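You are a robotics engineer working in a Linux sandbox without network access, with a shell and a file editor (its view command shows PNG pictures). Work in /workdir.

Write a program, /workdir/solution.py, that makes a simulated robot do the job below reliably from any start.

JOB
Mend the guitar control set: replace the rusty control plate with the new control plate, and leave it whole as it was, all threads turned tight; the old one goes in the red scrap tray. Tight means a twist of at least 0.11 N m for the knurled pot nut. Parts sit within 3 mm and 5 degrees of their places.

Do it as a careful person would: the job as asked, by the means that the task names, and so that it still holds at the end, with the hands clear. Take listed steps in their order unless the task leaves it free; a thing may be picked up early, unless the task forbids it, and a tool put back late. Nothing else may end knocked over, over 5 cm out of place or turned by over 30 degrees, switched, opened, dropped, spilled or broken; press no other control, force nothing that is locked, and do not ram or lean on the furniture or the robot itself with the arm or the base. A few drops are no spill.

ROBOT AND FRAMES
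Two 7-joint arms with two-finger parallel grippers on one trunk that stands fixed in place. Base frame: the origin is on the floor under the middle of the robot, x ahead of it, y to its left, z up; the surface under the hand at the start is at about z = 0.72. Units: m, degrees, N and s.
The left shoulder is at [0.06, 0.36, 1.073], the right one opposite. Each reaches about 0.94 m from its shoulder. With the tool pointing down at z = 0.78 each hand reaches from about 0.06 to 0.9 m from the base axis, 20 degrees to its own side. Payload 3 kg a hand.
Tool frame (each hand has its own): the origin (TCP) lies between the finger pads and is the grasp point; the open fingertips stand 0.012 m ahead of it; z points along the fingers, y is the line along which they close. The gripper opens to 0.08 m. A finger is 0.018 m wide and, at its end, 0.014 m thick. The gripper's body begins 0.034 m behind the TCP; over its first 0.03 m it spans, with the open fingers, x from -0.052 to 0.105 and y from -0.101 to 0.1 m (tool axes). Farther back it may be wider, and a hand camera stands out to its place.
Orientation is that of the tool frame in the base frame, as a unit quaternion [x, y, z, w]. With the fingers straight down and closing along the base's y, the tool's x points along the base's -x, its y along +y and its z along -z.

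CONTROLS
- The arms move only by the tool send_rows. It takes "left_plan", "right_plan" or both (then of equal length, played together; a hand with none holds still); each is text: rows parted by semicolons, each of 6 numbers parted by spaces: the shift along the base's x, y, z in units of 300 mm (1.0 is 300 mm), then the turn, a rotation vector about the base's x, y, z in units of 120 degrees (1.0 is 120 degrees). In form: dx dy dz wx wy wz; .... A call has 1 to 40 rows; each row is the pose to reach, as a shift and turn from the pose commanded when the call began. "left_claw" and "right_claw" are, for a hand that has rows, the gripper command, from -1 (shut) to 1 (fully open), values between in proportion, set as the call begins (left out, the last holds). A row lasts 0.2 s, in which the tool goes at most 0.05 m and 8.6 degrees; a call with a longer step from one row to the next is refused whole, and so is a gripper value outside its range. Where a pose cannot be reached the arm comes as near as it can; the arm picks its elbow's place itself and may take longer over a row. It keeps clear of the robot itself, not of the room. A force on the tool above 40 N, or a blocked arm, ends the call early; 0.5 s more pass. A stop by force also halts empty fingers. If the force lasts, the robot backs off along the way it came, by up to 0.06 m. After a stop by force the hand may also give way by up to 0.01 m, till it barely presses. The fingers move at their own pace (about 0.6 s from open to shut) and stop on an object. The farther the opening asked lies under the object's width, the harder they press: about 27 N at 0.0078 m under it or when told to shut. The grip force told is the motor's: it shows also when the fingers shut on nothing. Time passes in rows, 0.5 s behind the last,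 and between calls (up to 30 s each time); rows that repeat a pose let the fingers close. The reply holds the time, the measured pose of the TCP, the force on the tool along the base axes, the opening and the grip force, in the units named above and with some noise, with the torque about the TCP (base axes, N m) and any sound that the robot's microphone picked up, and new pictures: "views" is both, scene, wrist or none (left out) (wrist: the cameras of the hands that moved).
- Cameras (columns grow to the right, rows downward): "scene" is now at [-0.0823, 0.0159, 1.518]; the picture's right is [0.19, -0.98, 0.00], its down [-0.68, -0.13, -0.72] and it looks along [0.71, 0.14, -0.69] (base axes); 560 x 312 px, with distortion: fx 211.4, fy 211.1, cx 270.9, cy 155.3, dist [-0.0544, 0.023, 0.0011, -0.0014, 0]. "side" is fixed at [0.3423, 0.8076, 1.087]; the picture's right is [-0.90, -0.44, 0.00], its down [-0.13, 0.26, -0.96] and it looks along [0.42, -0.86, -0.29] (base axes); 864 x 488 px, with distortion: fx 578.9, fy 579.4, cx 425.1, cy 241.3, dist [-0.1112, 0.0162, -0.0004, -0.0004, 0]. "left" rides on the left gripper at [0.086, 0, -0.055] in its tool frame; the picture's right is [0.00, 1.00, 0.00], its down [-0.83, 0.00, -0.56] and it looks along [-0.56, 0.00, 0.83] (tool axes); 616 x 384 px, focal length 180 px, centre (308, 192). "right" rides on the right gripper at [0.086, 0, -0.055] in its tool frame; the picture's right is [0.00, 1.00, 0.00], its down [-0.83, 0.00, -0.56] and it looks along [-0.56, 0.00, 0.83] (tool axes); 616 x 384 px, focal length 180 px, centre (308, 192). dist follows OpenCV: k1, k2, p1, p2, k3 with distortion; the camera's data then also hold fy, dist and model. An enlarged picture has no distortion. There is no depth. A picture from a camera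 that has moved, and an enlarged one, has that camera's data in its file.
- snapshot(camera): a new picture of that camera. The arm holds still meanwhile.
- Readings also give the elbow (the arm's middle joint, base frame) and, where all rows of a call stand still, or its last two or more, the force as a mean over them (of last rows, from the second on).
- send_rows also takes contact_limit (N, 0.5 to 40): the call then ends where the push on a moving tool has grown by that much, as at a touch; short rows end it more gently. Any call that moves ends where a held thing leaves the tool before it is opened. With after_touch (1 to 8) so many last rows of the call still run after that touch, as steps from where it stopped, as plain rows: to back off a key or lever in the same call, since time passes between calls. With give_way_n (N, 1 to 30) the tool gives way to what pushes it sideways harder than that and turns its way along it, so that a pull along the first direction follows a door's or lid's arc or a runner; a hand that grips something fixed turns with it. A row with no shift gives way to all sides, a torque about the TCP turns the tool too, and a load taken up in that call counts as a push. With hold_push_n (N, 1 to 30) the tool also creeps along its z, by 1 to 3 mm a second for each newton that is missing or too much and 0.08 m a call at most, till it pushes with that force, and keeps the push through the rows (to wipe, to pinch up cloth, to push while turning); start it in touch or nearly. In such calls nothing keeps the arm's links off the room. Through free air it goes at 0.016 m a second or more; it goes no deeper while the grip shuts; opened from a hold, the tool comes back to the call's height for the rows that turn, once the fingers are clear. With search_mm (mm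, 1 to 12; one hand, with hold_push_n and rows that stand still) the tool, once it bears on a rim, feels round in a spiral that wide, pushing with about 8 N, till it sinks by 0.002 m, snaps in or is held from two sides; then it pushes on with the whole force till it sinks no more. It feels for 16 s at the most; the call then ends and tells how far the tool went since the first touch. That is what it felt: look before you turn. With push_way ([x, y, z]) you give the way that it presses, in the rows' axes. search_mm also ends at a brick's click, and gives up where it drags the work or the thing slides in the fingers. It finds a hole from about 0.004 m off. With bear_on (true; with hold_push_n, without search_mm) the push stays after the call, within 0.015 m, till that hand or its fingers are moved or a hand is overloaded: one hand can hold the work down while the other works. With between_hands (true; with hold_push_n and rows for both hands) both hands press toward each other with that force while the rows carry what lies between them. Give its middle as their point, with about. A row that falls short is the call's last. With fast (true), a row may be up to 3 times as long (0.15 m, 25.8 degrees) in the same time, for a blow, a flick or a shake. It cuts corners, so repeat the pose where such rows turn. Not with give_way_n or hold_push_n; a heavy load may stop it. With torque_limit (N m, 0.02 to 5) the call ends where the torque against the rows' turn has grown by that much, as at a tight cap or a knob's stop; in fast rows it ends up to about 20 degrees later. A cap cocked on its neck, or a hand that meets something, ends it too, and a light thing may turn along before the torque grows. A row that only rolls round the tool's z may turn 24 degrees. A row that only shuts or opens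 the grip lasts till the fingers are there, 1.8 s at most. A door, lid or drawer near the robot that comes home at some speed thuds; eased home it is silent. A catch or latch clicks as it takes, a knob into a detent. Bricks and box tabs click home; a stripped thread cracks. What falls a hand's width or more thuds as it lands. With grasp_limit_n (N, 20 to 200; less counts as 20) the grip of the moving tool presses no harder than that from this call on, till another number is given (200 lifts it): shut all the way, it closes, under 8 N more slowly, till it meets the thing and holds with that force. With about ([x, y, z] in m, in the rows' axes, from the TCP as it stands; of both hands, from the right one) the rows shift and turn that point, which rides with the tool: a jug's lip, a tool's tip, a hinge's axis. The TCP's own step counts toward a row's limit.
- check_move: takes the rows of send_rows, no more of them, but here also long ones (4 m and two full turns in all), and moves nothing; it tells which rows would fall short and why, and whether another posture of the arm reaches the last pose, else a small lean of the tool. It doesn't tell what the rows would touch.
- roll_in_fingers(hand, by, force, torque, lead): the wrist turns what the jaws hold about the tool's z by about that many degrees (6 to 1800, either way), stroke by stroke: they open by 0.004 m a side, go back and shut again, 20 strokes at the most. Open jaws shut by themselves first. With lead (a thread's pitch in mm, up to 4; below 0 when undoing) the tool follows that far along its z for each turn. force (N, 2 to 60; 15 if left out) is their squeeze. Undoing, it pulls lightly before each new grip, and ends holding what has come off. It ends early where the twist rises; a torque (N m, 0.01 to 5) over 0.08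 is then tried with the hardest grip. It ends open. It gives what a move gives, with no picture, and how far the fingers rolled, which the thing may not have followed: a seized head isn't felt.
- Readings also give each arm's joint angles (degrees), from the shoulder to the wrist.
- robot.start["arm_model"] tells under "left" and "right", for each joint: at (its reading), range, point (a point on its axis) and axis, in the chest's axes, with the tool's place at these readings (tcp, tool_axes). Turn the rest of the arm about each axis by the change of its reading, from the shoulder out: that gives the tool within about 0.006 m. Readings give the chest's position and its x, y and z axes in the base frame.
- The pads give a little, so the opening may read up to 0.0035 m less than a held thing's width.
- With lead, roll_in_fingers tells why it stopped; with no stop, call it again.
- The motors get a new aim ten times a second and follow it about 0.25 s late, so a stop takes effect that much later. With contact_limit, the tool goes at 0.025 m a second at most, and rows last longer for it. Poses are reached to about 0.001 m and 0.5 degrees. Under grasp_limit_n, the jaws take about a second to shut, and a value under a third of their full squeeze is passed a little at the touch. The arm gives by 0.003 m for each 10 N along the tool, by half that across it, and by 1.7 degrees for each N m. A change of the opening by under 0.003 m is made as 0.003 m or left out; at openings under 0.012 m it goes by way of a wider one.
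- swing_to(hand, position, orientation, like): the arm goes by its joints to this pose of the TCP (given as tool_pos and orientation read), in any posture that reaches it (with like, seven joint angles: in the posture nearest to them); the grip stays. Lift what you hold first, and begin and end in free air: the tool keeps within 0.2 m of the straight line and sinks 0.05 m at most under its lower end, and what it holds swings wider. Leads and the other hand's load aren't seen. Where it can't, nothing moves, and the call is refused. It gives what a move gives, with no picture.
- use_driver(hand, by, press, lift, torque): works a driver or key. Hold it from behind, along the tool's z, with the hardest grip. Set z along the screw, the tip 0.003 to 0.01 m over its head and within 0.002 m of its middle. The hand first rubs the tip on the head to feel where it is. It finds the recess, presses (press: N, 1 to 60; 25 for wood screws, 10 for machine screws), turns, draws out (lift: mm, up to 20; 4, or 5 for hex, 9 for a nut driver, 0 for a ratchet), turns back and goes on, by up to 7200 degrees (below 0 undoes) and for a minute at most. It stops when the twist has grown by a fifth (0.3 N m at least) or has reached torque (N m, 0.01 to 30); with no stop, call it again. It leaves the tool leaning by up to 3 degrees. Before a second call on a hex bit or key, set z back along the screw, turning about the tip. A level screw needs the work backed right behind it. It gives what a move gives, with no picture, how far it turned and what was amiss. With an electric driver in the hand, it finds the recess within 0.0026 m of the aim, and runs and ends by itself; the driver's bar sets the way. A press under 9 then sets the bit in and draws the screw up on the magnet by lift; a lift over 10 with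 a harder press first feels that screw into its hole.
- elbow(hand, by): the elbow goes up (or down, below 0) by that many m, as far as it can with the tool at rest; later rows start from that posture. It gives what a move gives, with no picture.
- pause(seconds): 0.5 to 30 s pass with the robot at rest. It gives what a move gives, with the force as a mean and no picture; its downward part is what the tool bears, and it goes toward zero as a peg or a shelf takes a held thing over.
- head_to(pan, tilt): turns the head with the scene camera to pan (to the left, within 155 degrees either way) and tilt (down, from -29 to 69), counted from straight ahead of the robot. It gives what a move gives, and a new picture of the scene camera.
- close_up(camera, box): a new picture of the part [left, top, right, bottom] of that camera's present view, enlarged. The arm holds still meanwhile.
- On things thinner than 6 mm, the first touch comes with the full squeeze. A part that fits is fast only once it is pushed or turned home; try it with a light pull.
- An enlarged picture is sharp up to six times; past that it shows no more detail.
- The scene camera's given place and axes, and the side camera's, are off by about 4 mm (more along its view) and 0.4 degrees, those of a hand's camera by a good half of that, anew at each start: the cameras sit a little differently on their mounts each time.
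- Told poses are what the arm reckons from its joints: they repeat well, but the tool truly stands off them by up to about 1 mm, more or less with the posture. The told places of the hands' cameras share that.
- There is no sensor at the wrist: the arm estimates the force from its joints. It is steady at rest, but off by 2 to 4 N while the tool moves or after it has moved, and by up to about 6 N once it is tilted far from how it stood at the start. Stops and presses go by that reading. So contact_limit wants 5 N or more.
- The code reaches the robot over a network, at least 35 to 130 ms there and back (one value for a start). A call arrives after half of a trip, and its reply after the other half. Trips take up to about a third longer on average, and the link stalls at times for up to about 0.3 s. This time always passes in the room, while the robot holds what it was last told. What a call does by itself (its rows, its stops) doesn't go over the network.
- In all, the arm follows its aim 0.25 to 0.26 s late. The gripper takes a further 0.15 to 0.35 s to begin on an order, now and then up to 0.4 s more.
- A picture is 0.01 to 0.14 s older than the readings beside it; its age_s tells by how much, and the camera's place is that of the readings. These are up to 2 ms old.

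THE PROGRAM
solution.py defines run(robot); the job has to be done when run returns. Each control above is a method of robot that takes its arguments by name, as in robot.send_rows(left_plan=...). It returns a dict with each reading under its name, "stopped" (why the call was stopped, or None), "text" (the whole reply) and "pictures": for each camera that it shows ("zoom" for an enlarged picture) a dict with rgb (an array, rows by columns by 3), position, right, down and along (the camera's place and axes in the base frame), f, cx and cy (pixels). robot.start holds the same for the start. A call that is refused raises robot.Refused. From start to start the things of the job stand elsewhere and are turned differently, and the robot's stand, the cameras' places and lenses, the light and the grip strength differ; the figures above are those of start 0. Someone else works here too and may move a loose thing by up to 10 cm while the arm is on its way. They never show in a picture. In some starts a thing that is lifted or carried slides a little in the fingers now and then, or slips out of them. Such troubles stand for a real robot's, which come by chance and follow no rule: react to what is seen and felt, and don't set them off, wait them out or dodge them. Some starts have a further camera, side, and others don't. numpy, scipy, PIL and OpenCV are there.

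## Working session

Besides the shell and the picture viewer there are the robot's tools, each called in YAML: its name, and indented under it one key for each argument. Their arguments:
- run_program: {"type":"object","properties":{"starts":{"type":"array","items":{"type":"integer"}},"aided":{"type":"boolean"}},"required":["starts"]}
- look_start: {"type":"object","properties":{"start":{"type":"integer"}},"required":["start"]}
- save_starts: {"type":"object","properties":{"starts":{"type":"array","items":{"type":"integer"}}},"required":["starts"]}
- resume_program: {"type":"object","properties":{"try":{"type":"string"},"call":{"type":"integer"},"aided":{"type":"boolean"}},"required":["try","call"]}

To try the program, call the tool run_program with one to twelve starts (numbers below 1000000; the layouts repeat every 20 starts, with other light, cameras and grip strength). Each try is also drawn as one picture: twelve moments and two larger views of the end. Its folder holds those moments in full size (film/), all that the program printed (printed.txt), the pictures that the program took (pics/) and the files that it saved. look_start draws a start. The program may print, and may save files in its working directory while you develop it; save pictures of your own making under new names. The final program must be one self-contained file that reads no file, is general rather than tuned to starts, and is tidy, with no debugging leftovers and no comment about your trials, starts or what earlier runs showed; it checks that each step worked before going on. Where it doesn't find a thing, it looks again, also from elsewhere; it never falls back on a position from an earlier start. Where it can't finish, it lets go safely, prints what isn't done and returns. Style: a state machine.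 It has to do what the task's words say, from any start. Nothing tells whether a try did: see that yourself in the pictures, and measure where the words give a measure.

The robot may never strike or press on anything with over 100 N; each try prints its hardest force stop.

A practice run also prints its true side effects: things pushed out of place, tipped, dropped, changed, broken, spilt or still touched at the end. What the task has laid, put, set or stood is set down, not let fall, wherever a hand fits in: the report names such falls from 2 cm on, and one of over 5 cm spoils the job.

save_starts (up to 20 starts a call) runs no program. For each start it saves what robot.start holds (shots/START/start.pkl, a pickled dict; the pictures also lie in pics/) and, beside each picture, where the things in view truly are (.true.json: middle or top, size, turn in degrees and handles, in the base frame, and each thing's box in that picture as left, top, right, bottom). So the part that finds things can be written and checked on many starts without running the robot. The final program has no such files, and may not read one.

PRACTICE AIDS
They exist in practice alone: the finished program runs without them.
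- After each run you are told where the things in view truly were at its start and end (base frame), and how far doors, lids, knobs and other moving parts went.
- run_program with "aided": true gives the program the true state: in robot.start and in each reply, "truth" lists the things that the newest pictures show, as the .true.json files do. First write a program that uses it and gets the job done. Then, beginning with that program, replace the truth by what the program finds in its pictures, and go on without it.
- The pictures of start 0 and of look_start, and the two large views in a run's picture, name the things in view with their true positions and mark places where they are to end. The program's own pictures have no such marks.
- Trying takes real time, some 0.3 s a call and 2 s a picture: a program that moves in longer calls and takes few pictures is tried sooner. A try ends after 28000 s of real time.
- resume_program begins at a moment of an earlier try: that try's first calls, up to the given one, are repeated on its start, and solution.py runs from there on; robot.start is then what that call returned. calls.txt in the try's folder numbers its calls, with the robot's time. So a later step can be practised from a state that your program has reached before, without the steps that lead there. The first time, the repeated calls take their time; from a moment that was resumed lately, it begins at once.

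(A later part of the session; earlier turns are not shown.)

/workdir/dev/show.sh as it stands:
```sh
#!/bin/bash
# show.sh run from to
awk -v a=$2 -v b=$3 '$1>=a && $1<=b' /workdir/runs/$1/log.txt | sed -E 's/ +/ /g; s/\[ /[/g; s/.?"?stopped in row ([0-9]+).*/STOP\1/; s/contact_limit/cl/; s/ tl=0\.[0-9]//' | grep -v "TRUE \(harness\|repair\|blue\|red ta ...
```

run_program:
  starts: [124,125,126,127,128,129,130,131,132,133,134,135]

```text
start 124: the program ran to its end; ended at 965 s after 570 calls; force stops 1, the hardest at 40 N; side effects: none; picture: runs/052_start124/film.png
truly, at the start (base frame, m): new control plate middle [0.545, 0.265, 0.739], turned -90.0 degrees; knurled pot nut middle [0.585, 0.066, 0.775], turned -90.0 degrees; knurled control knob middle [0.585, 0.066, 0.79], turned -90.0 degrees; knurled pot nut middle [0.585, 0.012, 0.775], turned -90.0 degrees; knurled control knob middle [0.585, 0.012, 0.79], turned -90.0 degrees; rusty control plate middle [0.585, 0.07, 0.771], turned -90.0 degrees; scrap tray top [0.595, -0.13, 0.733], turned -90.0 degrees; red scrap tray middle [0.595, -0.13, 0.74], turned -90.0 degrees; harness holder middle [0.585, 0.07, 0.761], turned -90.0 degrees; blue flannel middle [0.73, -0.351, 0.737], its own corners [[0.7, -0.278, 0.721], [0.656, -0.379, 0.722], [0.753, -0.447, 0.727], [0.804, -0.271, 0.723]], 30% lying open; repair parts board middle [0.595, 0.07, 0.729], turned -90.0 degrees; repair leaflet middle [0.818, 0.002, 0.853], turned -90.0 degrees
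truly, at the end (base frame, m): new control plate middle [0.585, 0.071, 0.771], turned -91.0 degrees; knurled pot nut middle [0.586, 0.066, 0.775], turned 73.0 degrees; knurled control knob middle [0.586, 0.066, 0.79], turned -89.0 degrees; knurled pot nut middle [0.585, 0.012, 0.775], turned 122.0 degrees; knurled control knob middle [0.585, 0.012, 0.79], turned -113.0 degrees; rusty control plate middle [0.595, -0.131, 0.734], turned 180.0 degrees; scrap tray top [0.596, -0.13, 0.733], turned -90.0 degrees; blue flannel middle [0.73, -0.351, 0.737], its own corners [[0.7, -0.278, 0.721], [0.656, -0.379, 0.722], [0.753, -0.447, 0.727], [0.804, -0.271, 0.723]], 30% lying open
DROP 39 park outer knob
DROP 77 park middle knob
! 400 pick_up the middle nut is not in the fingers
! 405 pick_up the middle nut is not where it was
The new plate is on, the nuts are tight, the knobs are fast and the rusty plate is in the tray.
calls 570 t 965.0 cpu 21

start 125: the program ran to its end; ended at 1019 s after 623 calls; force stops 1, the hardest at 40 N; side effects: none; picture: runs/052_start125/film.png
truly, at the start (base frame, m): new control plate middle [0.545, 0.215, 0.739], turned -90.0 degrees; knurled pot nut middle [0.585, 0.016, 0.775], turned -90.0 degrees; knurled control knob middle [0.585, 0.016, 0.79], turned -90.0 degrees; knurled pot nut middle [0.585, -0.038, 0.775], turned -90.0 degrees; knurled control knob middle [0.585, -0.038, 0.79], turned -90.0 degrees; rusty control plate middle [0.585, 0.02, 0.771], turned -90.0 degrees; scrap tray top [0.595, -0.18, 0.733], turned -90.0 degrees; red scrap tray middle [0.595, -0.18, 0.74], turned -90.0 degrees; blue flannel middle [0.73, -0.401, 0.737], its own corners [[0.7, -0.328, 0.721], [0.656, -0.429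, 0.722], [0.753, -0.497, 0.727], [0.804, -0.321, 0.723]], 30% lying open; harness holder middle [0.585, 0.02, 0.761], turned -90.0 degrees; repair parts board middle [0.595, 0.02, 0.729], turned -90.0 degrees; repair leaflet middle [0.834, 0.041, 0.853], turned -90.0 degrees
truly, at the end (base frame, m): new control plate middle [0.584, 0.019, 0.771], turned -100.0 degrees; knurled pot nut middle [0.584, 0.015, 0.775], turned 77.0 degrees; knurled control knob middle [0.584, 0.015, 0.79], turned -91.0 degrees; knurled pot nut middle [0.574, -0.038, 0.775], turned -123.0 degrees; knurled control knob middle [0.574, -0.038, 0.79], turned -90.0 degrees; rusty control plate middle [0.596, -0.18, 0.734], turned -180.0 degrees; scrap tray top [0.595, -0.18, 0.733], turned -90.0 degrees; blue flannel middle [0.73, -0.401, 0.737], its own corners [[0.7, -0.328, 0.721], [0.656, -0.429, 0.722], [0.753, -0.497, 0.727], [0.804, -0.321, 0.723]], 30% lying open; red scrap tray middle [0.595, -0.18, 0.74], turned -90.0 degrees
DROP 54 park outer knob
DROP 75 park middle knob
! 455 tighten_nut the holder is not where it was
The new plate is on, the nuts are tight, the knobs are fast and the rusty plate is in the tray.
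calls 623 t 1018.8 cpu 22

start 126: the program ran to its end; ended at 228 s after 138 calls; force stops 0; side effects: none; picture: runs/052_start126/film.png
truly, at the start (base frame, m): new control plate middle [0.695, 0.215, 0.739], turned -90.0 degrees; knurled pot nut middle [0.735, 0.016, 0.775], turned -90.0 degrees; knurled control knob middle [0.735, 0.016, 0.79], turned -90.0 degrees; knurled pot nut middle [0.735, -0.038, 0.775], turned -90.0 degrees; knurled control knob middle [0.735, -0.038, 0.79], turned -90.0 degrees; rusty control plate middle [0.735, 0.02, 0.771], turned -90.0 degrees; scrap tray top [0.745, -0.18, 0.733], turned -90.0 degrees; harness holder middle [0.735, 0.02, 0.761], turned -90.0 degrees; repair parts board middle [0.745, 0.02, 0.729], turned -90.0 degrees; red scrap tray middle [0.745, -0.18, 0.74], turned -90.0 degrees
truly, at the end (base frame, m): new control plate middle [0.695, 0.215, 0.739], turned -90.0 degrees; knurled pot nut middle [0.734, 0.016, 0.775], turned -90.0 degrees; knurled control knob middle [0.708, 0.027, 0.749], turned -78.0 degrees; knurled pot nut middle [0.734, -0.038, 0.775], turned -90.0 degrees; knurled control knob middle [0.613, -0.022, 0.73], turned -90.0 degrees; rusty control plate middle [0.734, 0.019, 0.771], turned -90.0 degrees; scrap tray top [0.745, -0.18, 0.733], turned -90.0 degrees
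DROP 59 park middle knob
! 90 pick_up the right hand was stopped on its way
! 96 pick_up the right hand was stopped on its way
! 104 pick_up the right hand was stopped on its way
! 114 pick_up the right hand was stopped on its way
! 123 pick_up the right hand was stopped on its way
! 132 pick_up the right hand was stopped on its way
Stopped: the right hand was stopped on its way. Not done: rusty plate, new plate, outer knob, middle knob, outer nut, middle nut.
calls 138 t 228.4 cpu 9

start 127: the program ran to its end; ended at 971 s after 571 calls; force stops 0; side effects: none; picture: runs/052_start127/film.png
truly, at the start (base frame, m): new control plate middle [0.695, 0.265, 0.739], turned -90.0 degrees; knurled pot nut middle [0.735, 0.066, 0.775], turned -90.0 degrees; knurled control knob middle [0.735, 0.066, 0.79], turned -90.0 degrees; knurled pot nut middle [0.735, 0.012, 0.775], turned -90.0 degrees; knurled control knob middle [0.735, 0.012, 0.79], turned -90.0 degrees; rusty control plate middle [0.735, 0.07, 0.771], turned -90.0 degrees; scrap tray top [0.745, -0.13, 0.733], turned -90.0 degrees; red scrap tray middle [0.745, -0.13, 0.74], turned -90.0 degrees; harness holder middle [0.735, 0.07, 0.761], turned -90.0 degrees; repair parts board middle [0.745, 0.07, 0.729], turned -90.0 degrees
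truly, at the end (base frame, m): new control plate middle [0.737, 0.068, 0.771], turned -91.0 degrees; knurled pot nut middle [0.736, 0.064, 0.775], turned 35.0 degrees; knurled control knob middle [0.736, 0.064, 0.79], turned -91.0 degrees; knurled pot nut middle [0.736, 0.01, 0.775], turned 46.0 degrees; knurled control knob middle [0.736, 0.01, 0.79], turned -89.0 degrees; rusty control plate middle [0.742, -0.138, 0.734], turned -178.0 degrees; scrap tray top [0.745, -0.137, 0.733], turned -88.0 degrees
DROP 41 park outer knob
DROP 66 park middle knob
DROP 248 scrap_plate rusty plate
! 267 drag_plate the right hand fell short of its aim
The new plate is on, the nuts are tight, the knobs are fast and the rusty plate is in the tray.
calls 571 t 971.4 cpu 29

start 128: the program ran to its end; ended at 840 s after 514 calls; force stops 0; side effects: none; picture: runs/052_start128/film.png
truly, at the start (base frame, m): new control plate middle [0.545, 0.115, 0.739], turned -90.0 degrees; knurled pot nut middle [0.585, -0.084, 0.775], turned -90.0 degrees; knurled control knob middle [0.585, -0.084, 0.79], turned -90.0 degrees; knurled pot nut middle [0.585, -0.138, 0.775], turned -90.0 degrees; knurled control knob middle [0.585, -0.138, 0.79], turned -90.0 degrees; rusty control plate middle [0.585, -0.08, 0.771], turned -90.0 degrees; scrap tray top [0.595, -0.28, 0.733], turned -90.0 degrees; red scrap tray middle [0.595, -0.28, 0.74], turned -90.0 degrees; harness holder middle [0.585, -0.08, 0.761], turned -90.0 degrees; repair parts board middle [0.595, -0.08, 0.729], turned -90.0 degrees; blue flannel middle [0.73, -0.501, 0.737], its own corners [[0.7, -0.428, 0.721], [0.656, -0.528, 0.722], [0.753, -0.597, 0.727], [0.804, -0.421, 0.723]], 30%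 lying open; repair leaflet middle [0.852, -0.045, 0.853], turned -91.0 degrees
truly, at the end (base frame, m): new control plate middle [0.584, -0.079, 0.771], turned -90.0 degrees; knurled pot nut middle [0.584, -0.082, 0.775], turned -117.0 degrees; knurled control knob middle [0.584, -0.082, 0.79], turned -92.0 degrees; knurled pot nut middle [0.584, -0.136, 0.775], turned -120.0 degrees; knurled control knob middle [0.584, -0.136, 0.79], turned -94.0 degrees; rusty control plate middle [0.592, -0.279, 0.734], turned 180.0 degrees; scrap tray top [0.595, -0.28, 0.733], turned -90.0 degrees; red scrap tray middle [0.595, -0.28, 0.74], turned -90.0 degrees; blue flannel middle [0.73, -0.501, 0.737], its own corners [[0.7, -0.428, 0.721], [0.656, -0.528, 0.722], [0.753, -0.597, 0.727], [0.804, -0.421, 0.723]], 30% lying open
DROP 39 park outer knob
DROP 127 park outer nut
The new plate is on, the nuts are tight, the knobs are fast and the rusty plate is in the tray.
calls 514 t 839.6 cpu 19

start 129: the program ran to its end; ended at 1066 s after 646 calls; force stops 0; side effects: none; picture: runs/052_start129/film.png
truly, at the start (base frame, m): new control plate middle [0.545, 0.165, 0.739], turned -90.0 degrees; knurled pot nut middle [0.585, -0.034, 0.775], turned -90.0 degrees; knurled control knob middle [0.585, -0.034, 0.79], turned -90.0 degrees; knurled pot nut middle [0.585, -0.088, 0.775], turned -90.0 degrees; knurled control knob middle [0.585, -0.088, 0.79], turned -90.0 degrees; rusty control plate middle [0.585, -0.03, 0.771], turned -90.0 degrees; scrap tray top [0.595, -0.23, 0.733], turned -90.0 degrees; red scrap tray middle [0.595, -0.23, 0.74], turned -90.0 degrees; blue flannel middle [0.73, -0.451, 0.737], its own corners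 [[0.7, -0.378, 0.721], [0.656, -0.479, 0.722], [0.753, -0.547, 0.727], [0.804, -0.371, 0.723]], 30% lying open; harness holder middle [0.585, -0.03, 0.761], turned -90.0 degrees; repair parts board middle [0.595, -0.03, 0.729], turned -90.0 degrees; repair leaflet middle [0.828, -0.04, 0.853], turned -88.0 degrees
truly, at the end (base frame, m): new control plate middle [0.585, -0.03, 0.771], turned -91.0 degrees; knurled pot nut middle [0.585, -0.034, 0.775], turned 70.0 degrees; knurled control knob middle [0.585, -0.034, 0.79], turned -160.0 degrees; knurled pot nut middle [0.584, -0.088, 0.775], turned -115.0 degrees; knurled control knob middle [0.584, -0.088, 0.79], turned -68.0 degrees; rusty control plate middle [0.596, -0.23, 0.734], turned -179.0 degrees; scrap tray top [0.595, -0.23, 0.733], turned -90.0 degrees; red scrap tray middle [0.595, -0.23, 0.74], turned -90.0 degrees; blue flannel middle [0.73, -0.451, 0.737], its own corners [[0.7, -0.378, 0.721], [0.656, -0.479, 0.722], [0.753, -0.547, 0.727], [0.804, -0.371, 0.723]], 30% lying open
DROP 39 park outer knob
DROP 65 park middle knob
! 67 park the middle knob met nothing to rest on
DROP 212 scrap_plate rusty plate
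The new plate is on, the nuts are tight, the knobs are fast and the rusty plate is in the tray.
calls 646 t 1065.6 cpu 26

start 130: the program ran to its end; ended at 909 s after 539 calls; force stops 0; side effects: none; picture: runs/052_start130/film.png
truly, at the start (base frame, m): new control plate middle [0.645, 0.215, 0.739], turned -90.0 degrees; knurled pot nut middle [0.685, 0.016, 0.775], turned -90.0 degrees; knurled control knob middle [0.685, 0.016, 0.79], turned -90.0 degrees; knurled pot nut middle [0.685, -0.038, 0.775], turned -90.0 degrees; knurled control knob middle [0.685, -0.038, 0.79], turned -90.0 degrees; rusty control plate middle [0.685, 0.02, 0.771], turned -90.0 degrees; scrap tray top [0.695, -0.18, 0.733], turned -90.0 degrees; red scrap tray middle [0.695, -0.18, 0.74], turned -90.0 degrees; harness holder middle [0.685, 0.02, 0.761], turned -90.0 degrees; repair parts board middle [0.695, 0.02, 0.729], turned -90.0 degrees; blue flannel middle [0.83, -0.401, 0.737], its own corners [[0.8, -0.328, 0.721], [0.756, -0.429, 0.722], [0.853, -0.497, 0.727], [0.904, -0.321, 0.723]], 30% lying open
truly, at the end (base frame, m): new control plate middle [0.683, 0.02, 0.771], turned -90.0 degrees; knurled pot nut middle [0.684, 0.015, 0.775], turned 90.0 degrees; knurled control knob middle [0.684, 0.015, 0.79], turned -114.0 degrees; knurled pot nut middle [0.683, -0.039, 0.775], turned -104.0 degrees; knurled control knob middle [0.683, -0.039, 0.79], turned -90.0 degrees; rusty control plate middle [0.695, -0.18, 0.734], turned 180.0 degrees; scrap tray top [0.695, -0.18, 0.733], turned -90.0 degrees
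DROP 40 park outer knob
DROP 61 park middle knob
The new plate is on, the nuts are tight, the knobs are fast and the rusty plate is in the tray.
calls 539 t 909.0 cpu 20

start 131: the program ran to its end; ended at 1133 s after 702 calls; force stops 0; side effects: none; picture: runs/052_start131/film.png
truly, at the start (base frame, m): new control plate middle [0.595, 0.165, 0.739], turned -90.0 degrees; knurled pot nut middle [0.635, -0.034, 0.775], turned -90.0 degrees; knurled control knob middle [0.635, -0.034, 0.79], turned -90.0 degrees; knurled pot nut middle [0.635, -0.088, 0.775], turned -90.0 degrees; knurled control knob middle [0.635, -0.088, 0.79], turned -90.0 degrees; rusty control plate middle [0.635, -0.03, 0.771], turned -90.0 degrees; scrap tray top [0.645, -0.23, 0.733], turned -90.0 degrees; red scrap tray middle [0.645, -0.23, 0.74], turned -90.0 degrees; harness holder middle [0.635, -0.03, 0.761], turned -90.0 degrees; repair parts board middle [0.645, -0.03, 0.729], turned -90.0 degrees; blue flannel middle [0.78, -0.451, 0.737], its own corners [[0.75, -0.378, 0.721], [0.706, -0.479, 0.722], [0.803, -0.547, 0.727], [0.854, -0.371, 0.723]], 30% lying open; repair leaflet middle [0.9, -0.076, 0.853], turned -94.0 degrees
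truly, at the end (base frame, m): new control plate middle [0.636, -0.029, 0.771], turned -91.0 degrees; knurled pot nut middle [0.635, -0.034, 0.775], turned -151.0 degrees; knurled control knob middle [0.635, -0.034, 0.79], turned -93.0 degrees; knurled pot nut middle [0.635, -0.088, 0.775], turned -118.0 degrees; knurled control knob middle [0.635, -0.088, 0.79], turned -88.0 degrees; rusty control plate middle [0.642, -0.229, 0.734], turned 180.0 degrees; scrap tray top [0.645, -0.23, 0.733], turned -90.0 degrees; red scrap tray middle [0.645, -0.23, 0.74], turned -90.0 degrees; blue flannel middle [0.78, -0.451, 0.737], its own corners [[0.75, -0.378, 0.721], [0.706, -0.479, 0.722], [0.803, -0.547, 0.727], [0.854, -0.371, 0.723]], 30% lying open
DROP 58 park middle knob
DROP 184 park middle nut
DROP 282 start_nut outer nut
! 438 start_nut the middle nut is upside down
DROP 629 fit_knob outer knob
The new plate is on, the nuts are tight, the knobs are fast and the rusty plate is in the tray.
calls 702 t 1132.6 cpu 31

start 132: the program ran to its end; ended at 862 s after 518 calls; force stops 0; side effects: none; picture: runs/052_start132/film.png
truly, at the start (base frame, m): new control plate middle [0.595, 0.165, 0.739], turned -90.0 degrees; knurled pot nut middle [0.635, -0.034, 0.775], turned -90.0 degrees; knurled control knob middle [0.635, -0.034, 0.79], turned -90.0 degrees; knurled pot nut middle [0.635, -0.088, 0.775], turned -90.0 degrees; knurled control knob middle [0.635, -0.088, 0.79], turned -90.0 degrees; rusty control plate middle [0.635, -0.03, 0.771], turned -90.0 degrees; scrap tray top [0.645, -0.23, 0.733], turned -90.0 degrees; red scrap tray middle [0.645, -0.23, 0.74], turned -90.0 degrees; blue flannel middle [0.78, -0.451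, 0.737], its own corners [[0.75, -0.378, 0.721], [0.706, -0.478, 0.722], [0.803, -0.547, 0.727], [0.854, -0.371, 0.723]], 30% lying open; harness holder middle [0.635, -0.03, 0.761], turned -90.0 degrees; repair parts board middle [0.645, -0.03, 0.729], turned -90.0 degrees
truly, at the end (base frame, m): new control plate middle [0.637, -0.03, 0.771], turned -90.0 degrees; knurled pot nut middle [0.637, -0.034, 0.775], turned -116.0 degrees; knurled control knob middle [0.637, -0.034, 0.79], turned -88.0 degrees; knurled pot nut middle [0.637, -0.088, 0.775], turned -105.0 degrees; knurled control knob middle [0.637, -0.088, 0.79], turned -90.0 degrees; rusty control plate middle [0.645, -0.231, 0.734], turned 180.0 degrees; scrap tray top [0.646, -0.23, 0.733], turned -90.0 degrees; red scrap tray middle [0.646, -0.23, 0.74], turned -90.0 degrees; blue flannel middle [0.78, -0.451, 0.737], its own corners [[0.75, -0.378, 0.721], [0.706, -0.478, 0.722], [0.803, -0.547, 0.727], [0.854, -0.371, 0.723]], 30% lying open
DROP 40 park outer knob
DROP 61 park middle knob
The new plate is on, the nuts are tight, the knobs are fast and the rusty plate is in the tray.
calls 518 t 861.7 cpu 19

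start 133: the program ran to its end; ended at 1062 s after 649 calls; force stops 0; side effects: none; picture: runs/052_start133/film.png
truly, at the start (base frame, m): new control plate middle [0.645, 0.265, 0.739], turned -90.0 degrees; knurled pot nut middle [0.685, 0.066, 0.775], turned -90.0 degrees; knurled control knob middle [0.685, 0.066, 0.79], turned -90.0 degrees; knurled pot nut middle [0.685, 0.012, 0.775], turned -90.0 degrees; knurled control knob middle [0.685, 0.012, 0.79], turned -90.0 degrees; rusty control plate middle [0.685, 0.07, 0.771], turned -90.0 degrees; scrap tray top [0.695, -0.13, 0.733], turned -90.0 degrees; red scrap tray middle [0.695, -0.13, 0.74], turned -90.0 degrees; harness holder middle [0.685, 0.07, 0.761], turned -90.0 degrees; repair parts board middle [0.695, 0.07, 0.729], turned -90.0 degrees; blue flannel middle [0.83, -0.351, 0.737], its own corners [[0.8, -0.278, 0.721], [0.756, -0.379, 0.722], [0.853, -0.447, 0.727], [0.904, -0.271, 0.723]], 30% lying open
truly, at the end (base frame, m): new control plate middle [0.685, 0.069, 0.771], turned -90.0 degrees; knurled pot nut middle [0.685, 0.065, 0.775], turned 121.0 degrees; knurled control knob middle [0.563, 0.141, 0.73], turned -91.0 degrees; knurled pot nut middle [0.685, 0.011, 0.775], turned -125.0 degrees; knurled control knob middle [0.559, 0.038, 0.73], turned 97.0 degrees; rusty control plate middle [0.695, -0.13, 0.734], turned 179.0 degrees; scrap tray top [0.696, -0.13, 0.733], turned -90.0 degrees
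DROP 376 start_nut middle nut
DROP 520 fit_knob outer knob
! 575 fit_knob the outer knob is not seen in the fingers
! 603 fit_knob the outer knob is not seen in the fingers
! 606 fit_knob the outer knob is not seen in the fingers
! 633 fit_knob the outer knob is not seen in the fingers
! 636 fit_knob the outer knob is not seen in the fingers
Stopped: the outer knob is not seen in the fingers. Not done: outer knob, middle knob.
calls 649 t 1062.4 cpu 25

start 134: the program ran to its end; ended at 934 s after 581 calls; force stops 0; side effects: none; picture: runs/052_start134/film.png
truly, at the start (base frame, m): new control plate middle [0.545, 0.215, 0.739], turned -90.0 degrees; knurled pot nut middle [0.585, 0.016, 0.775], turned -90.0 degrees; knurled control knob middle [0.585, 0.016, 0.79], turned -90.0 degrees; knurled pot nut middle [0.585, -0.038, 0.775], turned -90.0 degrees; knurled control knob middle [0.585, -0.038, 0.79], turned -90.0 degrees; rusty control plate middle [0.585, 0.02, 0.771], turned -90.0 degrees; scrap tray top [0.595, -0.18, 0.733], turned -90.0 degrees; red scrap tray middle [0.595, -0.18, 0.74], turned -90.0 degrees; harness holder middle [0.585, 0.02, 0.761], turned -90.0 degrees; repair parts board middle [0.595, 0.02, 0.729], turned -90.0 degrees; blue flannel middle [0.73, -0.401, 0.737], its own corners [[0.7, -0.328, 0.721], [0.656, -0.429, 0.722], [0.753, -0.497, 0.727], [0.804, -0.321, 0.723]], 30% lying open; repair leaflet middle [0.846, -0.014, 0.853], turned -95.0 degrees
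truly, at the end (base frame, m): new control plate middle [0.584, 0.019, 0.771], turned -90.0 degrees; knurled pot nut middle [0.584, 0.015, 0.775], turned 54.0 degrees; knurled control knob middle [0.584, 0.015, 0.79], turned -94.0 degrees; knurled pot nut middle [0.584, -0.039, 0.775], turned -112.0 degrees; knurled control knob middle [0.584, -0.039, 0.79], turned -141.0 degrees; rusty control plate middle [0.595, -0.18, 0.734], turned 180.0 degrees; scrap tray top [0.595, -0.18, 0.733], turned -90.0 degrees; blue flannel middle [0.73, -0.401, 0.737], its own corners [[0.7, -0.328, 0.721], [0.656, -0.429, 0.722], [0.753, -0.497, 0.727], [0.804, -0.321, 0.723]], 30% lying open; red scrap tray middle [0.595, -0.18, 0.74], turned -90.0 degrees
DROP 58 park middle knob
DROP 125 park outer nut
! 467 pick_up the outer knob is not in the fingers
! 480 pick_up the outer knob is not where it was
DROP 503 fit_knob outer knob
The new plate is on, the nuts are tight, the knobs are fast and the rusty plate is in the tray.
calls 581 t 933.7 cpu 24

start 135: the program ran to its end; ended at 946 s after 570 calls; force stops 0; side effects: none; picture: runs/052_start135/film.png
truly, at the start (base frame, m): new control plate middle [0.695, 0.165, 0.739], turned -90.0 degrees; knurled pot nut middle [0.735, -0.034, 0.775], turned -90.0 degrees; knurled control knob middle [0.735, -0.034, 0.79], turned -90.0 degrees; knurled pot nut middle [0.735, -0.088, 0.775], turned -90.0 degrees; knurled control knob middle [0.735, -0.088, 0.79], turned -90.0 degrees; rusty control plate middle [0.735, -0.03, 0.771], turned -90.0 degrees; scrap tray top [0.745, -0.23, 0.733], turned -90.0 degrees; red scrap tray middle [0.745, -0.23, 0.74], turned -90.0 degrees; harness holder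 middle [0.735, -0.03, 0.761], turned -90.0 degrees; repair parts board middle [0.745, -0.03, 0.729], turned -90.0 degrees
truly, at the end (base frame, m): new control plate middle [0.734, -0.032, 0.771], turned -91.0 degrees; knurled pot nut middle [0.734, -0.035, 0.775], turned -127.0 degrees; knurled control knob middle [0.734, -0.035, 0.79], turned 67.0 degrees; knurled pot nut middle [0.733, -0.089, 0.775], turned 86.0 degrees; knurled control knob middle [0.733, -0.089, 0.79], turned -90.0 degrees; rusty control plate middle [0.742, -0.229, 0.734], turned -180.0 degrees; scrap tray top [0.745, -0.23, 0.733], turned -90.0 degrees
DROP 41 park outer knob
DROP 64 park middle knob
! 502 pick_up the middle knob is not in the fingers
The new plate is on, the nuts are tight, the knobs are fast and the rusty plate is in the tray.
calls 570 t 946.4 cpu 21
```

```bash
cd /workdir/dev; ./show.sh 052_start126 56 106 200 | grep -vE "\[0. 0. 0. 0. 0. 0.\]" | head -60
```

```text
 57 95.8 r 10 [0. 0. 20. 0. 0. 0.] {'cl': 20} -> [734. 15.3 813.8] h=-0.3 w=18.8 g=26.0 F=[0.1, -1.2, -0.5] Mz=-0.19 ['heard: pop']
 57 95.8 == park middle knob
 57 95.8 - free_spot middle knob
 58 97.0 r 3 [0. 0. 12.2 0. 0. 0. ] -> [733.7 15. 826.2] h=-0.3 w=18.8 g=26.3 F=[1.1, -0.4, 0.5] Mz=-0.01 
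 59 97.7 r 1 [-17.3 6. -0. 0. -0. -0. ] -> [717.2 20.4 826.2] h=-0.3 w=18.8 g=25.7 F=[0.4, 0.0, 0.2] Mz=-0.18 
 59 97.7 DROP middle knob
 61 100.3 !! SETBACK park the right hand was stopped on its way
 61 100.3 == recover middle knob
 63 102.0 == find middle knob
 64 103.4 r 4 [17.6 -5.5 74. -0.1 -0.2 -0.1] -> [734.7 15.6 900.5] h=-0.3 w=10.1 g=0.0 F=[-0.2, -0.1, 0.5] Mz=-0.05 
 66 106.9 r 14 [-0.3 -0.2 0. 0.1 -0.3 89.9] -> [734.6 15.7 899.9] h=89.8 w=10.1 g=0.0 F=[0.2, -0.2, 0.7] Mz=-0.1 
 67 106.9 fit KNOB [65, 67] q=0.28 [734. 15.2 780.5 0. 0. -90.1] d [-0.4 -0.2 0. 0. 0. 0.3] 
 67 106.9 - search middle knob 
 68 110.4 r 14 [-57.3 5.3 4.1 -0.1 0.3 -90.2] -> [676.7 21.2 904.5] h=-0.3 w=10.1 g=0.1 F=[0.1, 0.7, 0.7] Mz=0.13 
 69 110.4 cand [69] ['0.26 [847.8 -117.3 729. 0. ]', '0.25 [613.8 1.2 729. 0. ]', '0.25 [849.3 -90.3 729. 0. ]']
 70 113.3 r 11 [33.6 -19.2 -0.5 -0. 0.3 69.9] -> [710.9 1.3 903.9] h=69.4 w=10.1 g=0.1 F=[0.6, 0.1, 0.1] Mz=-0.28 
 71 113.3 cand [71] ['0.23 [619.8 -3.3 729. 0. ]', '0.21 [630.3 -31.8 729. 0. ]', '0.21 [631.8 34.2 729. 0. ]']
 72 117.8 r 19 [-3.5 36.8 0.1 0.2 -0.3 -129.8] -> [707.4 38.9 904.2] h=-60.4 w=10.1 g=0.0 F=[-0.1, -0.2, 0.4] Mz=-0.01 
 73 117.8 cand [73] ['0.18 [630.3 77.7 729. 0. ]', '0.18 [619.8 10.2 729. 0. ]', '0.17 [630.3 46.2 729. 0. ]']
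 73 117.8 - search middle knob 
 74 120.5 r 10 [-30.1 -17.9 -0.2 0.1 -0.1 60. ] -> [676.8 21.1 903.8] h=-0.3 w=10.1 g=0.1 F=[0.8, -1.0, -0.1] Mz=-0.17 
 75 120.5 cand [75] ['0.52 [717.3 26.7 729. 0. ]', '0.43 [726.3 -58.8 729. 0. ]', '0.40 [700.8 -64.8 729. 0. ]']
 76 122.0 r 4 [40.5 5.6 -54.8 -0.2 0.2 -0.1] -> [717.6 26.3 849.1] h=-0.5 w=10.1 g=0.1 F=[0.6, 0.4, 1.2] Mz=-0.1 
 78 125.4 r 14 [-0.3 0.4 -0.1 -0. -0.2 90.1] -> [716.6 26.9 849.2] h=89.7 w=10.1 g=0.0 F=[1.1, -0.8, 0.8] Mz=-0.12 
 79 125.4 fit KNOB [77, 79] q=0.54 [700.7 26. 749.2 90. 0. 98.7] d [-16.6 -0.8 20.2 90. 0. 98.7] 
 80 127.9 r 5 [-6.3 -24.9 54.8 0.4 0.3 -20.1] -> [710.9 2.1 904. ] h=69.4 w=10.1 g=0.1 F=[0.1, 0.9, -0.8] Mz=-0.01 
 81 127.9 cand [81] ['0.68 [709.8 31.2 729. 0. ]', '0.39 [705.3 103.2 729. 0. ]', '0.35 [702.3 -66.3 729. 0. ]']
 82 130.8 r 11 [-1.1 29.1 -55. -0.2 0. -69.8] -> [709.4 31. 848.8] h=-0.3 w=10.1 g=0.0 F=[1.4, -0.4, 0.3] Mz=-0.02 
 84 134.2 r 14 [0.4 0.2 0.2 -0.5 0. 89.9] -> [709.8 31.2 848.5] h=89.6 w=10.1 g=0.1 F=[1.3, -0.4, 0.0] Mz=0.03 
 85 134.2 fit KNOB [83, 85] q=0.75 [716.6 28.2 749.2 90. 0. 278.9] d [6.8 -3.1 20.2 90. 0. 278.9] 
 85 134.2 == pick_up middle knob
 87 139.9 r 15 [-1.1 -4.3 -22.5 17. -14.2 -79.7] -> [709. 26.8 826.3] h=8.7 tl=20.1 w=27.9 g=0.1 F=[0.6, 0.2, 0.2] Mz=0.05 
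 88 141.7 r 3 [-0.3 0.1 -21.1 -0.2 0.1 0.1] {'cl': 12} -> [708.3 27.3 805.5] h=8.9 tl=19.9 w=27.9 g=0.0 F=[0.2, 0.3, 0.1] Mz=-0.18 
 89 141.7 fit KNOB [89] q=0.91 [715.8 28.7 749.2 90. 0. 281.2] d [-0.8 0.6 0. 0. 0. 2.3] 
 90 143.9 r 11 [-0.3 -0.1 -43.3 0.3 -0.1 2.4] {'cl': 9} -> [709.2 27.2 783.9] h=10.2 tl=20.2 w=27.9 g=0.1 F=[1.1, 0.1, 2.6] Mz=-0.14 STOP7
 90 143.9 !! SETBACK pick_up the right hand was stopped on its way
 90 143.9 == recover middle knob
 92 147.0 r 9 [0. 0. 42.3 0. 0. 0. ] -> [708.9 26.6 825.7] h=10.8 tl=20.3 w=27.9 g=0.2 F=[0.4, 1.1, 0.2] Mz=-0.17 
 92 147.0 == pick_up middle knob
 94 149.6 r 3 [-0.7 0.5 -20.3 -0.1 0.2 0.3] {'cl': 12} -> [708.1 26.8 805.1] h=10.8 tl=20.3 w=27.9 g=0.1 F=[2.2, -0.7, 0.4] Mz=-0.02 
 95 149.6 fit KNOB [95] q=0.90 [715.9 28.5 749.2 90. 0. 281.4] d [0.1 -0.2 0. 0. 0. 0.3] 
 96 151.7 r 11 [-0. 0.2 -42.9 -0.1 0.2 0.6] {'cl': 9} -> [708.4 28.1 783.7] h=11.3 tl=19.7 w=27.9 g=0.2 F=[1.0, -0.1, 3.8] Mz=-0.33 STOP7
 96 151.7 !! SETBACK pick_up the right hand was stopped on its way
 96 151.7 == recover middle knob
 98 154.9 r 9 [0. 0. 42.3 0. 0. 0. ] -> [708.1 26.8 825.2] h=11.1 tl=19.6 w=27.9 g=0.0 F=[1.3, -0.8, -1.1] Mz=-0.26 
 98 154.9 == pick_up middle knob
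 100 157.4 r 3 [-0. -0. -19.9 -0.1 -0.5 0.2] {'cl': 12} -> [707.7 27.6 805.5] h=11.3 tl=20.0 w=27.9 g=0.1 F=[0.7, 0.8, 2.8] Mz=-0.09 
 101 157.4 fit KNOB [101] q=0.91 [715.8 28.6 749.2 90. 0. 281.2] d [-0.1 0. 0. 0. 0. -0.2] 
 102 158.8 r 3 [0.2 -0.6 0. 0. 0. -0.1] -> [707.6 26.5 805.7] h=11.3 tl=20.0 w=27.9 g=0.0 F=[1.2, 0.8, 2.5] Mz=-0.17 
 103 159.9 r 3 [0.3 0.5 -0.2 0. 0. -0.1] -> [708.7 27.6 805.3] h=11.3 tl=20.0 w=27.9 g=0.1 F=[0.8, -0.3, 0.8] Mz=-0.18 
 104 162.0 r 11 [-0.8 -0.6 -43. 0. 0. -0.1] {'cl': 9} -> [708.6 27.3 783.8] h=11.3 tl=20.1 w=28.1 g=0.5 F=[1.4, -0.7, 1.5] Mz=0.14 STOP7
 104 162.0 !! SETBACK pick_up the right hand was stopped on its way
 104 162.0 == recover middle knob
 106 165.2 r 9 [0. 0. 42.2 0. 0. 0. ] -> [708.5 27. 825.5] h=11.3 tl=20.0 w=27.9 g=0.1 F=[0.1, -0.3, -1.1] Mz=-0.29 
 106 165.2 == pick_up middle knob
```

```bash
cd /workdir/dev; ./show.sh 052_start133 518 606 190 | grep -E "fit|==|!!|DROP|cand|o=0"; echo; ./show.sh 052_start125 385 456 200 | grep -E "fit|==|!!|DROP|STOP|force|heard" | head -30
```

```text
 518 869.2 == fit_knob outer knob
 520 872.5 DROP outer knob
 522 874.9 l 1 [0. 0. 0. 0. 0. 0.] o=0 -> [665.2 13.9 828.6] h=-0.1 w=0.0 g=29.9 F=[-0.8, -1.4, 2.3] Mz=0.25 
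 522 874.9 !! SETBACK fit_knob the left hand was stopped on its way
 522 874.9 == recover outer knob
 524 876.9 == find outer knob
 528 881.8 fit KNOB [526, 528] q=0.33 [685.7 11.5 780.5 0. 0. -89.2] d [-0.2 0.4 0. 0. 0. 0.7] 
 530 885.3 cand [530] ['0.56 [629.9 27.5 729. 0. ]', '0.20 [536.9 -121. 729. 0. ]', '0.19 [805.4 -76. 729. 0. ]']
 534 890.3 fit KNOB [532, 534] q=0.69 [631.3 26.5 733. 0. 0. -0.7] d [1.5 -1. 4. 0. 0. -0.7] 
 534 890.3 == pick_up outer knob
 538 899.0 fit KNOB [538] q=0.59 [631.1 26.9 733. 0. 0. 0.5] d [-0.2 0.4 0. 0. 0. 1.2] 
 544 908.6 fit KNOB [544] q=0.46 [629.7 27.1 733. 0. 0. 3.4] d [-1.4 0.2 0. 0. 0. 2.9] 
 545 909.9 l 1 [0. 0. 0. 0. 0. 0.] o=0 {'grasp_limit_n': 200} -> [630.6 27.2 747.2] h=1.4 tl=19.6 w=18.6 g=38.7 F=[-1.1, 0.2, 2.1] Mz=0.01 
 546 912.3 == park outer knob
 558 931.1 fit KNOB [558] q=0.59 [567.8 26.5 720. 0. 0. 0.4] d [4.6 -0.2 -9. 0. 0. 1.2] 
 558 931.1 == pick_up outer knob
 563 938.3 fit KNOB [563] q=0.66 [567.9 27.8 720. 0. 0. 1.4] d [0.1 1.3 0. 0. 0. 1. ] 
 569 947.6 fit KNOB [569] q=0.47 [567.7 26.8 720. 0. 0. 5.1] d [-0.2 -1. 0. 0. 0. 3.7] 
 570 948.9 l 1 [0. 0. 0. 0. 0. 0.] o=0 {'grasp_limit_n': 200} -> [567.7 27.4 733.9] h=0.8 w=18.8 g=38.6 F=[-1.1, 0.4, 1.2] Mz=0.25 
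 571 951.3 == fit_knob outer knob
 574 954.9 fit HOLDER [574] q=0.86 [685.3 68.9 729. 0. 0. -89.8] d [-0.6 -0.1 0. 0. 0. 0.1] 
 575 954.9 fit KNOB [575] q=0.37 [686.1 11. 815.1 0.1 -0.3 1. ] d [-0. -0. 0.6 0. 0. 0. ] 
 575 954.9 !! SETBACK fit_knob the outer knob is not seen in the fingers
 575 954.9 == recover outer knob
 576 956.0 == find holder
 580 961.1 fit HOLDER [578, 580] q=0.89 [685.4 68.9 729. 0. 0. -89.6] d [0.1 0. 0. 0. 0. 0.2] 
 580 961.1 == park outer knob
 589 977.9 fit KNOB [589] q=0.64 [563.5 26.7 720. 0. 0. 1.6] d [0.1 0.3 -9. 0. 0. 0.7] 
 589 977.9 == pick_up outer knob
 592 980.6 fit KNOB [592] q=0.69 [563.1 26.6 720. 0. 0. 3.4] d [-0.4 -0.1 0. 0. 0. 1.8] 
 597 988.5 fit KNOB [597] q=0.44 [563.5 26.6 720. 0. 0. 3.7] d [0.4 0. 0. 0. 0. 0.3] 
 598 989.8 l 1 [0. 0. 0. 0. 0. 0.] o=0 {'grasp_limit_n': 200} -> [563.2 27. 733.7] h=2.3 w=18.8 g=39.1 F=[-1.1, -1.0, 1.9] Mz=0.26 
 599 992.2 == fit_knob outer knob
 602 995.8 fit HOLDER [602] q=0.89 [685.7 68.9 729. 0. 0. -89.8] d [0.4 -0.1 0. 0. 0. -0.2] 
 603 995.8 fit KNOB [603] q=0.29 [686.6 11.4 815.7 0.3 -0.4 1.4] d [-0. 0. 1. 0. 0. 0.] 
 603 995.8 !! SETBACK fit_knob the outer knob is not seen in the fingers
 603 995.8 == recover outer knob
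 604 997.0 == fit_knob outer knob
 605 997.0 fit HOLDER [605] q=0.91 [685.8 68.9 729. 0. 0. -89.9] d [0.1 0.1 0. 0. 0. -0.1] 
 606 997.0 fit KNOB [606] q=0.28 [686.5 11.4 815.7 0.3 -0.4 1.4] d [-0. -0. 1. 0. 0. 0.] 
 606 997.0 !! SETBACK fit_knob the outer knob is not seen in the fingers
 606 997.0 == recover outer knob

 388 642.9 r 18 [0. 0. -18. 0. 0. 0.] {'cl': 6} -> [583.8 15.4 790.7] h=224.6 w=14.8 g=39.1 F=[1.4, -0.5, 0.5] Mz=-0.02 STOP12
 395 652.9 fit HOLDER [395] q=0.76 [583.7 18.7 729. 0. 0. 269.1] d [-0.1 -0.8 0. 0. 0. -0.2] 
 396 652.9 fit NUT [396] q=0.81 [583.6 14.7 775.6 0. 0. -90.9] d [0. 0. 3.6 0. 0. 0. ] 
 396 652.9 == tighten_nut middle nut
 398 654.0 fit HOLDER [398] q=0.74 [583.7 18.6 729. 0. 0. 269.1] d [-0. -0.1 0. 0. 0. 0. ] 
 401 659.8 r 12 [0. 0. -12. 0. 0. 0.] {'cl': 5} -> [583.7 14.5 784.7] h=-0.8 w=24.7 g=0.0 F=[1.0, -1.1, 1.1] Mz=0.11 STOP7
 455 751.4 fit HOLDER [455] q=0.31 [583.8 18.6 729. 0. 0. 267.6] d [0.2 0.1 0. 0. 0. -1.5] 
 455 751.4 !! SETBACK tighten_nut the holder is not where it was
 455 751.4 == recover middle nut
```

```bash
cd /workdir/dev; ./show.sh 052_start125 401 456 200 | sed -E 's/\{.*\}//' | tail -42; ls /workdir/runs/052_start133/pics/*.png | tail -42 | xargs -n1 basename | tr '\n' ' '
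```

```text
 417 687.0 r 1 [0. 0. 0. 0. 0. 0.] o=24 -> [584.4 14.5 785.4] h=-45.5 w=24.8 g=0.0 F=[1.0, -0.6, -0.5] Mz=-0.07 
 418 690.0 r 12 [0. 0. 0. 0. 0. 270.1] -> [584.1 13.9 784.8] h=225.0 w=24.8 g=0.1 F=[2.2, 0.3, 0.1] Mz=-0.07 
 419 691.1 r 3 [-0.5 0.7 1.3 0.2 0.1 -0.4] -> [583.2 15.1 786.1] h=224.4 w=24.8 g=0.1 F=[2.3, -1.0, 0.0] Mz=-0.12 
 420 692.3 r 1 [0. 0. 0. 0. 0. 0.] o=0  -> [583.4 14.8 786.1] h=224.3 w=14.8 g=39.4 F=[3.2, -2.0, 0.0] Mz=-0.1 
 421 695.2 r 12 [0. 0. -0.6 0. 0. -270. ] -> [583.1 14.8 785.8] h=-45.8 w=14.8 g=39.2 F=[0.9, -0.5, -0.1] Mz=-0.04 
 422 696.4 r 1 [0. 0. 0. 0. 0. 0.] o=24 -> [583.1 14.8 785.7] h=-45.6 w=24.8 g=0.1 F=[1.4, 0.0, -1.0] Mz=-0.04 
 423 699.3 r 12 [0. 0. 0. 0. 0. 270.2] -> [583. 15. 786.1] h=225.2 w=24.8 g=0.0 F=[1.6, 0.2, -1.0] Mz=-0.05 
 424 700.5 r 1 [0. 0. 0. 0. 0. 0.] o=0  -> [583.2 14.9 786. ] h=224.6 w=14.8 g=38.6 F=[1.7, 0.4, -0.7] Mz=-0.03 
 425 703.4 r 12 [0. 0. -0.6 0. 0. -270. ] -> [583.2 14.8 785.3] h=-45.4 w=14.8 g=38.7 F=[1.0, 0.1, -0.6] Mz=-0.05 
 426 704.4 r 1 [0. 0. 0. 0. 0. 0.] o=24 -> [583.2 14.7 785.4] h=-45.5 w=24.7 g=0.0 F=[1.3, 0.1, -0.7] Mz=-0.06 
 427 707.3 r 12 [0. 0. 0. 0. 0. 270.1] -> [583.7 14.5 785.5] h=225.4 w=24.7 g=0.0 F=[0.6, 0.1, -0.8] Mz=-0.08 
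 428 708.5 r 1 [0. 0. 0. 0. 0. 0.] o=0  -> [583.2 14.5 785.6] h=224.8 w=14.4 g=38.9 F=[0.4, -1.0, -0.1] Mz=-0.08 
 429 711.4 r 12 [0. 0. -0.6 0. 0. -270. ] -> [583.5 14.3 785.2] h=-45.6 w=14.2 g=38.8 F=[1.3, 0.4, 2.4] Mz=0.03 
 430 712.6 r 1 [0. 0. 0. 0. 0. 0.] o=24 -> [583.3 14.7 784.7] h=-45.2 w=24.1 g=0.1 F=[0.8, -1.0, 0.2] Mz=0.0 
 431 715.5 r 12 [0. 0. 0. 0. 0. 269.8] -> [583.3 14.4 784.9] h=225.0 w=24.1 g=0.0 F=[2.0, -0.2, -0.2] Mz=-0.01 
 432 716.7 r 3 [0.3 0.2 1.2 0. 0. -0.4] -> [583.7 14.4 785.7] h=224.0 w=24.1 g=0.1 F=[1.2, 0.3, -0.5] Mz=-0.02 
 433 717.8 r 1 [0. 0. 0. 0. 0. 0.] o=0  -> [583.9 15.3 785.7] h=224.0 w=14.2 g=38.8 F=[1.7, -0.7, -0.5] Mz=0.03 
 434 720.8 r 12 [0. 0. -0.6 0. 0. -270. ] -> [583. 15.2 785.1] h=-46.2 w=13.9 g=38.9 F=[-2.0, -2.7, -0.1] Mz=0.05 
 435 721.9 r 1 [0. 0. 0. 0. 0. 0.] o=24 -> [583.1 15.1 785.2] h=-46.2 w=23.9 g=0.0 F=[1.4, -1.0, -0.6] Mz=-0.03 
 436 724.9 r 12 [0. 0. 0. 0. 0. 270.7] -> [582.9 15.9 785.1] h=225.2 w=23.9 g=0.0 F=[1.1, -0.6, -0.6] Mz=-0.05 
 437 726.0 r 3 [0.7 -1.3 1. 0. -0.1 -0.6] -> [584.1 13.7 786.3] h=224.3 w=23.9 g=0.1 F=[0.1, 0.0, -0.8] Mz=-0.04 
 438 727.2 r 3 [-0.5 0.9 -0.2 0. -0.1 0.3] -> [584. 14.8 786.1] h=224.3 w=23.9 g=0.0 F=[0.6, -0.1, -0.7] Mz=-0.01 
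 439 728.3 r 1 [0. 0. 0. 0. 0. 0.] o=0  -> [583.8 15.1 786.2] h=224.4 w=13.9 g=39.0 F=[-0.1, 1.2, -0.5] Mz=0.0 
 440 731.3 r 12 [0. 0. -0.6 0. 0. -270. ] -> [583.3 15. 785. ] h=-45.4 w=14.8 g=39.2 F=[1.2, 1.2, -0.8] Mz=0.04 
 441 732.2 r 1 [0. 0. 0. 0. 0. 0.] o=24 -> [583.3 14.9 785. ] h=-45.4 w=24.7 g=0.0 F=[1.2, -0.2, -0.9] Mz=-0.03 
 442 735.2 r 12 [0. 0. 0. 0. 0. 270.] -> [583.3 14.5 785. ] h=224.8 w=24.7 g=0.0 F=[0.9, -0.4, -1.2] Mz=-0.1 
 443 736.3 r 1 [0. 0. 0. 0. 0. 0.] o=0  -> [583.4 14.2 785. ] h=224.5 w=14.8 g=38.9 F=[1.2, -0.5, -1.0] Mz=-0.07 
 444 738.4 r 4 [0. 0. -0.2 0. 0. -90. ] -> [583.9 14.2 784.8] h=134.4 w=14.0 g=38.8 F=[0.7, -0.3, -0.3] Mz=-0.01 
 445 739.9 r 1 [0. 0. 0. 0. 0. -10.] -> [584. 14.3 784.9] h=124.8 w=14.0 g=39.0 F=[0.1, -0.6, -0.6] Mz=0.08 
 446 740.8 r 1 [0. 0. 0. 0. 0. -10.] -> [583.9 14.2 785.2] h=114.7 w=14.8 g=39.4 F=[0.9, -0.4, -0.5] Mz=0.16 
 447 741.5 r 1 [0. 0. 0. 0. 0. -10.] -> [583.8 14.4 785.3] h=104.5 w=14.8 g=39.1 F=[0.1, -2.5, -0.9] Mz=-0.06 
 448 742.3 r 1 [0. 0. 0. 0. 0. -10.] -> [583.7 14.5 785.5] h=94.1 w=14.2 g=38.7 F=[-1.3, -2.0, -0.2] Mz=-0.07 
 449 743.0 r 1 [0. 0. 0. 0. 0. -10.] -> [583.6 14.7 785.8] h=84.6 w=13.9 g=39.2 F=[1.0, 0.3, -0.7] Mz=-0.02 
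 450 743.8 r 1 [0. 0. 0. 0. 0. -10.] -> [583.9 14.8 786.1] h=74.8 w=14.4 g=39.0 F=[0.8, -0.8, -1.5] Mz=0.06 
 451 745.7 r 1 [0. 0. 0. 0. 0. 0.] o=24 -> [584. 14.7 784.9] h=74.3 w=24.5 g=0.0 F=[1.5, -0.5, -1.6] Mz=-0.17 
 452 747.2 r 5 [0. 0. 41.1 0. -0. 0. ] -> [583.1 14.8 825.9] h=74.3 w=24.5 g=0.0 F=[1.7, 0.1, -0.4] Mz=-0.19 
 453 750.2 r 12 [0.5 -0.2 0.1 0.1 -0.1 -75.2] -> [584.3 14.2 825.8] h=-0.8 w=24.5 g=0.1 F=[1.1, 0.4, -1.0] Mz=-0.01 
 454 751.4 r 3 [-0.7 0.4 -6.3 -0.2 0.2 -0.1]  -> [583.4 14.7 819.7] h=-0.8 w=24.5 g=0.0 F=[0.7, -0.8, 0.4] Mz=0.0 
 455 751.4 fit HOLDER [455] q=0.31 [583.8 18.6 729. 0. 0. 267.6] d [0.2 0.1 0. 0. 0. -1.5] 
 455 751.4 !! SETBACK tighten_nut the holder is not where it was
 455 751.4 == recover middle nut
 456 752.5 r 1 [0. 0. 0. 0. 0. 0.] -> [583.4 14.8 819.8] h=-0.8 w=24.5 g=0.1 F=[0.7, -0.9, 0.3] Mz=0.0 
496_zoom.png 497_zoom.png 499_zoom.png 559_zoom.png 560_zoom.png 565_zoom.png 570_zoom.png 580_zoom.png 582_zoom.png 584_zoom.png 586_zoom.png 588_zoom.png 592_zoom.png 599_zoom.png 604_zoom.png 613_zoom.png 618_zoom.png 624_zoom.png 629_zoom.png 630_zoom.png 634_zoom.png 636_zoom.png 638_zoom.png 645_zoom.png 648_zoom.png 653_zoom.png 658_zoom.png 659_zoom.png 661_zoom.png 662_zoom.png 665_zoom.png 667_zoom.png 670_zoom.png 677_zoom.png 680_zoom.png 684_zoom.png 689_zoom.png 690_zoom.png 692_zoom.png 693_zoom.png 696_zoom.png 703_zoom.png 
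```

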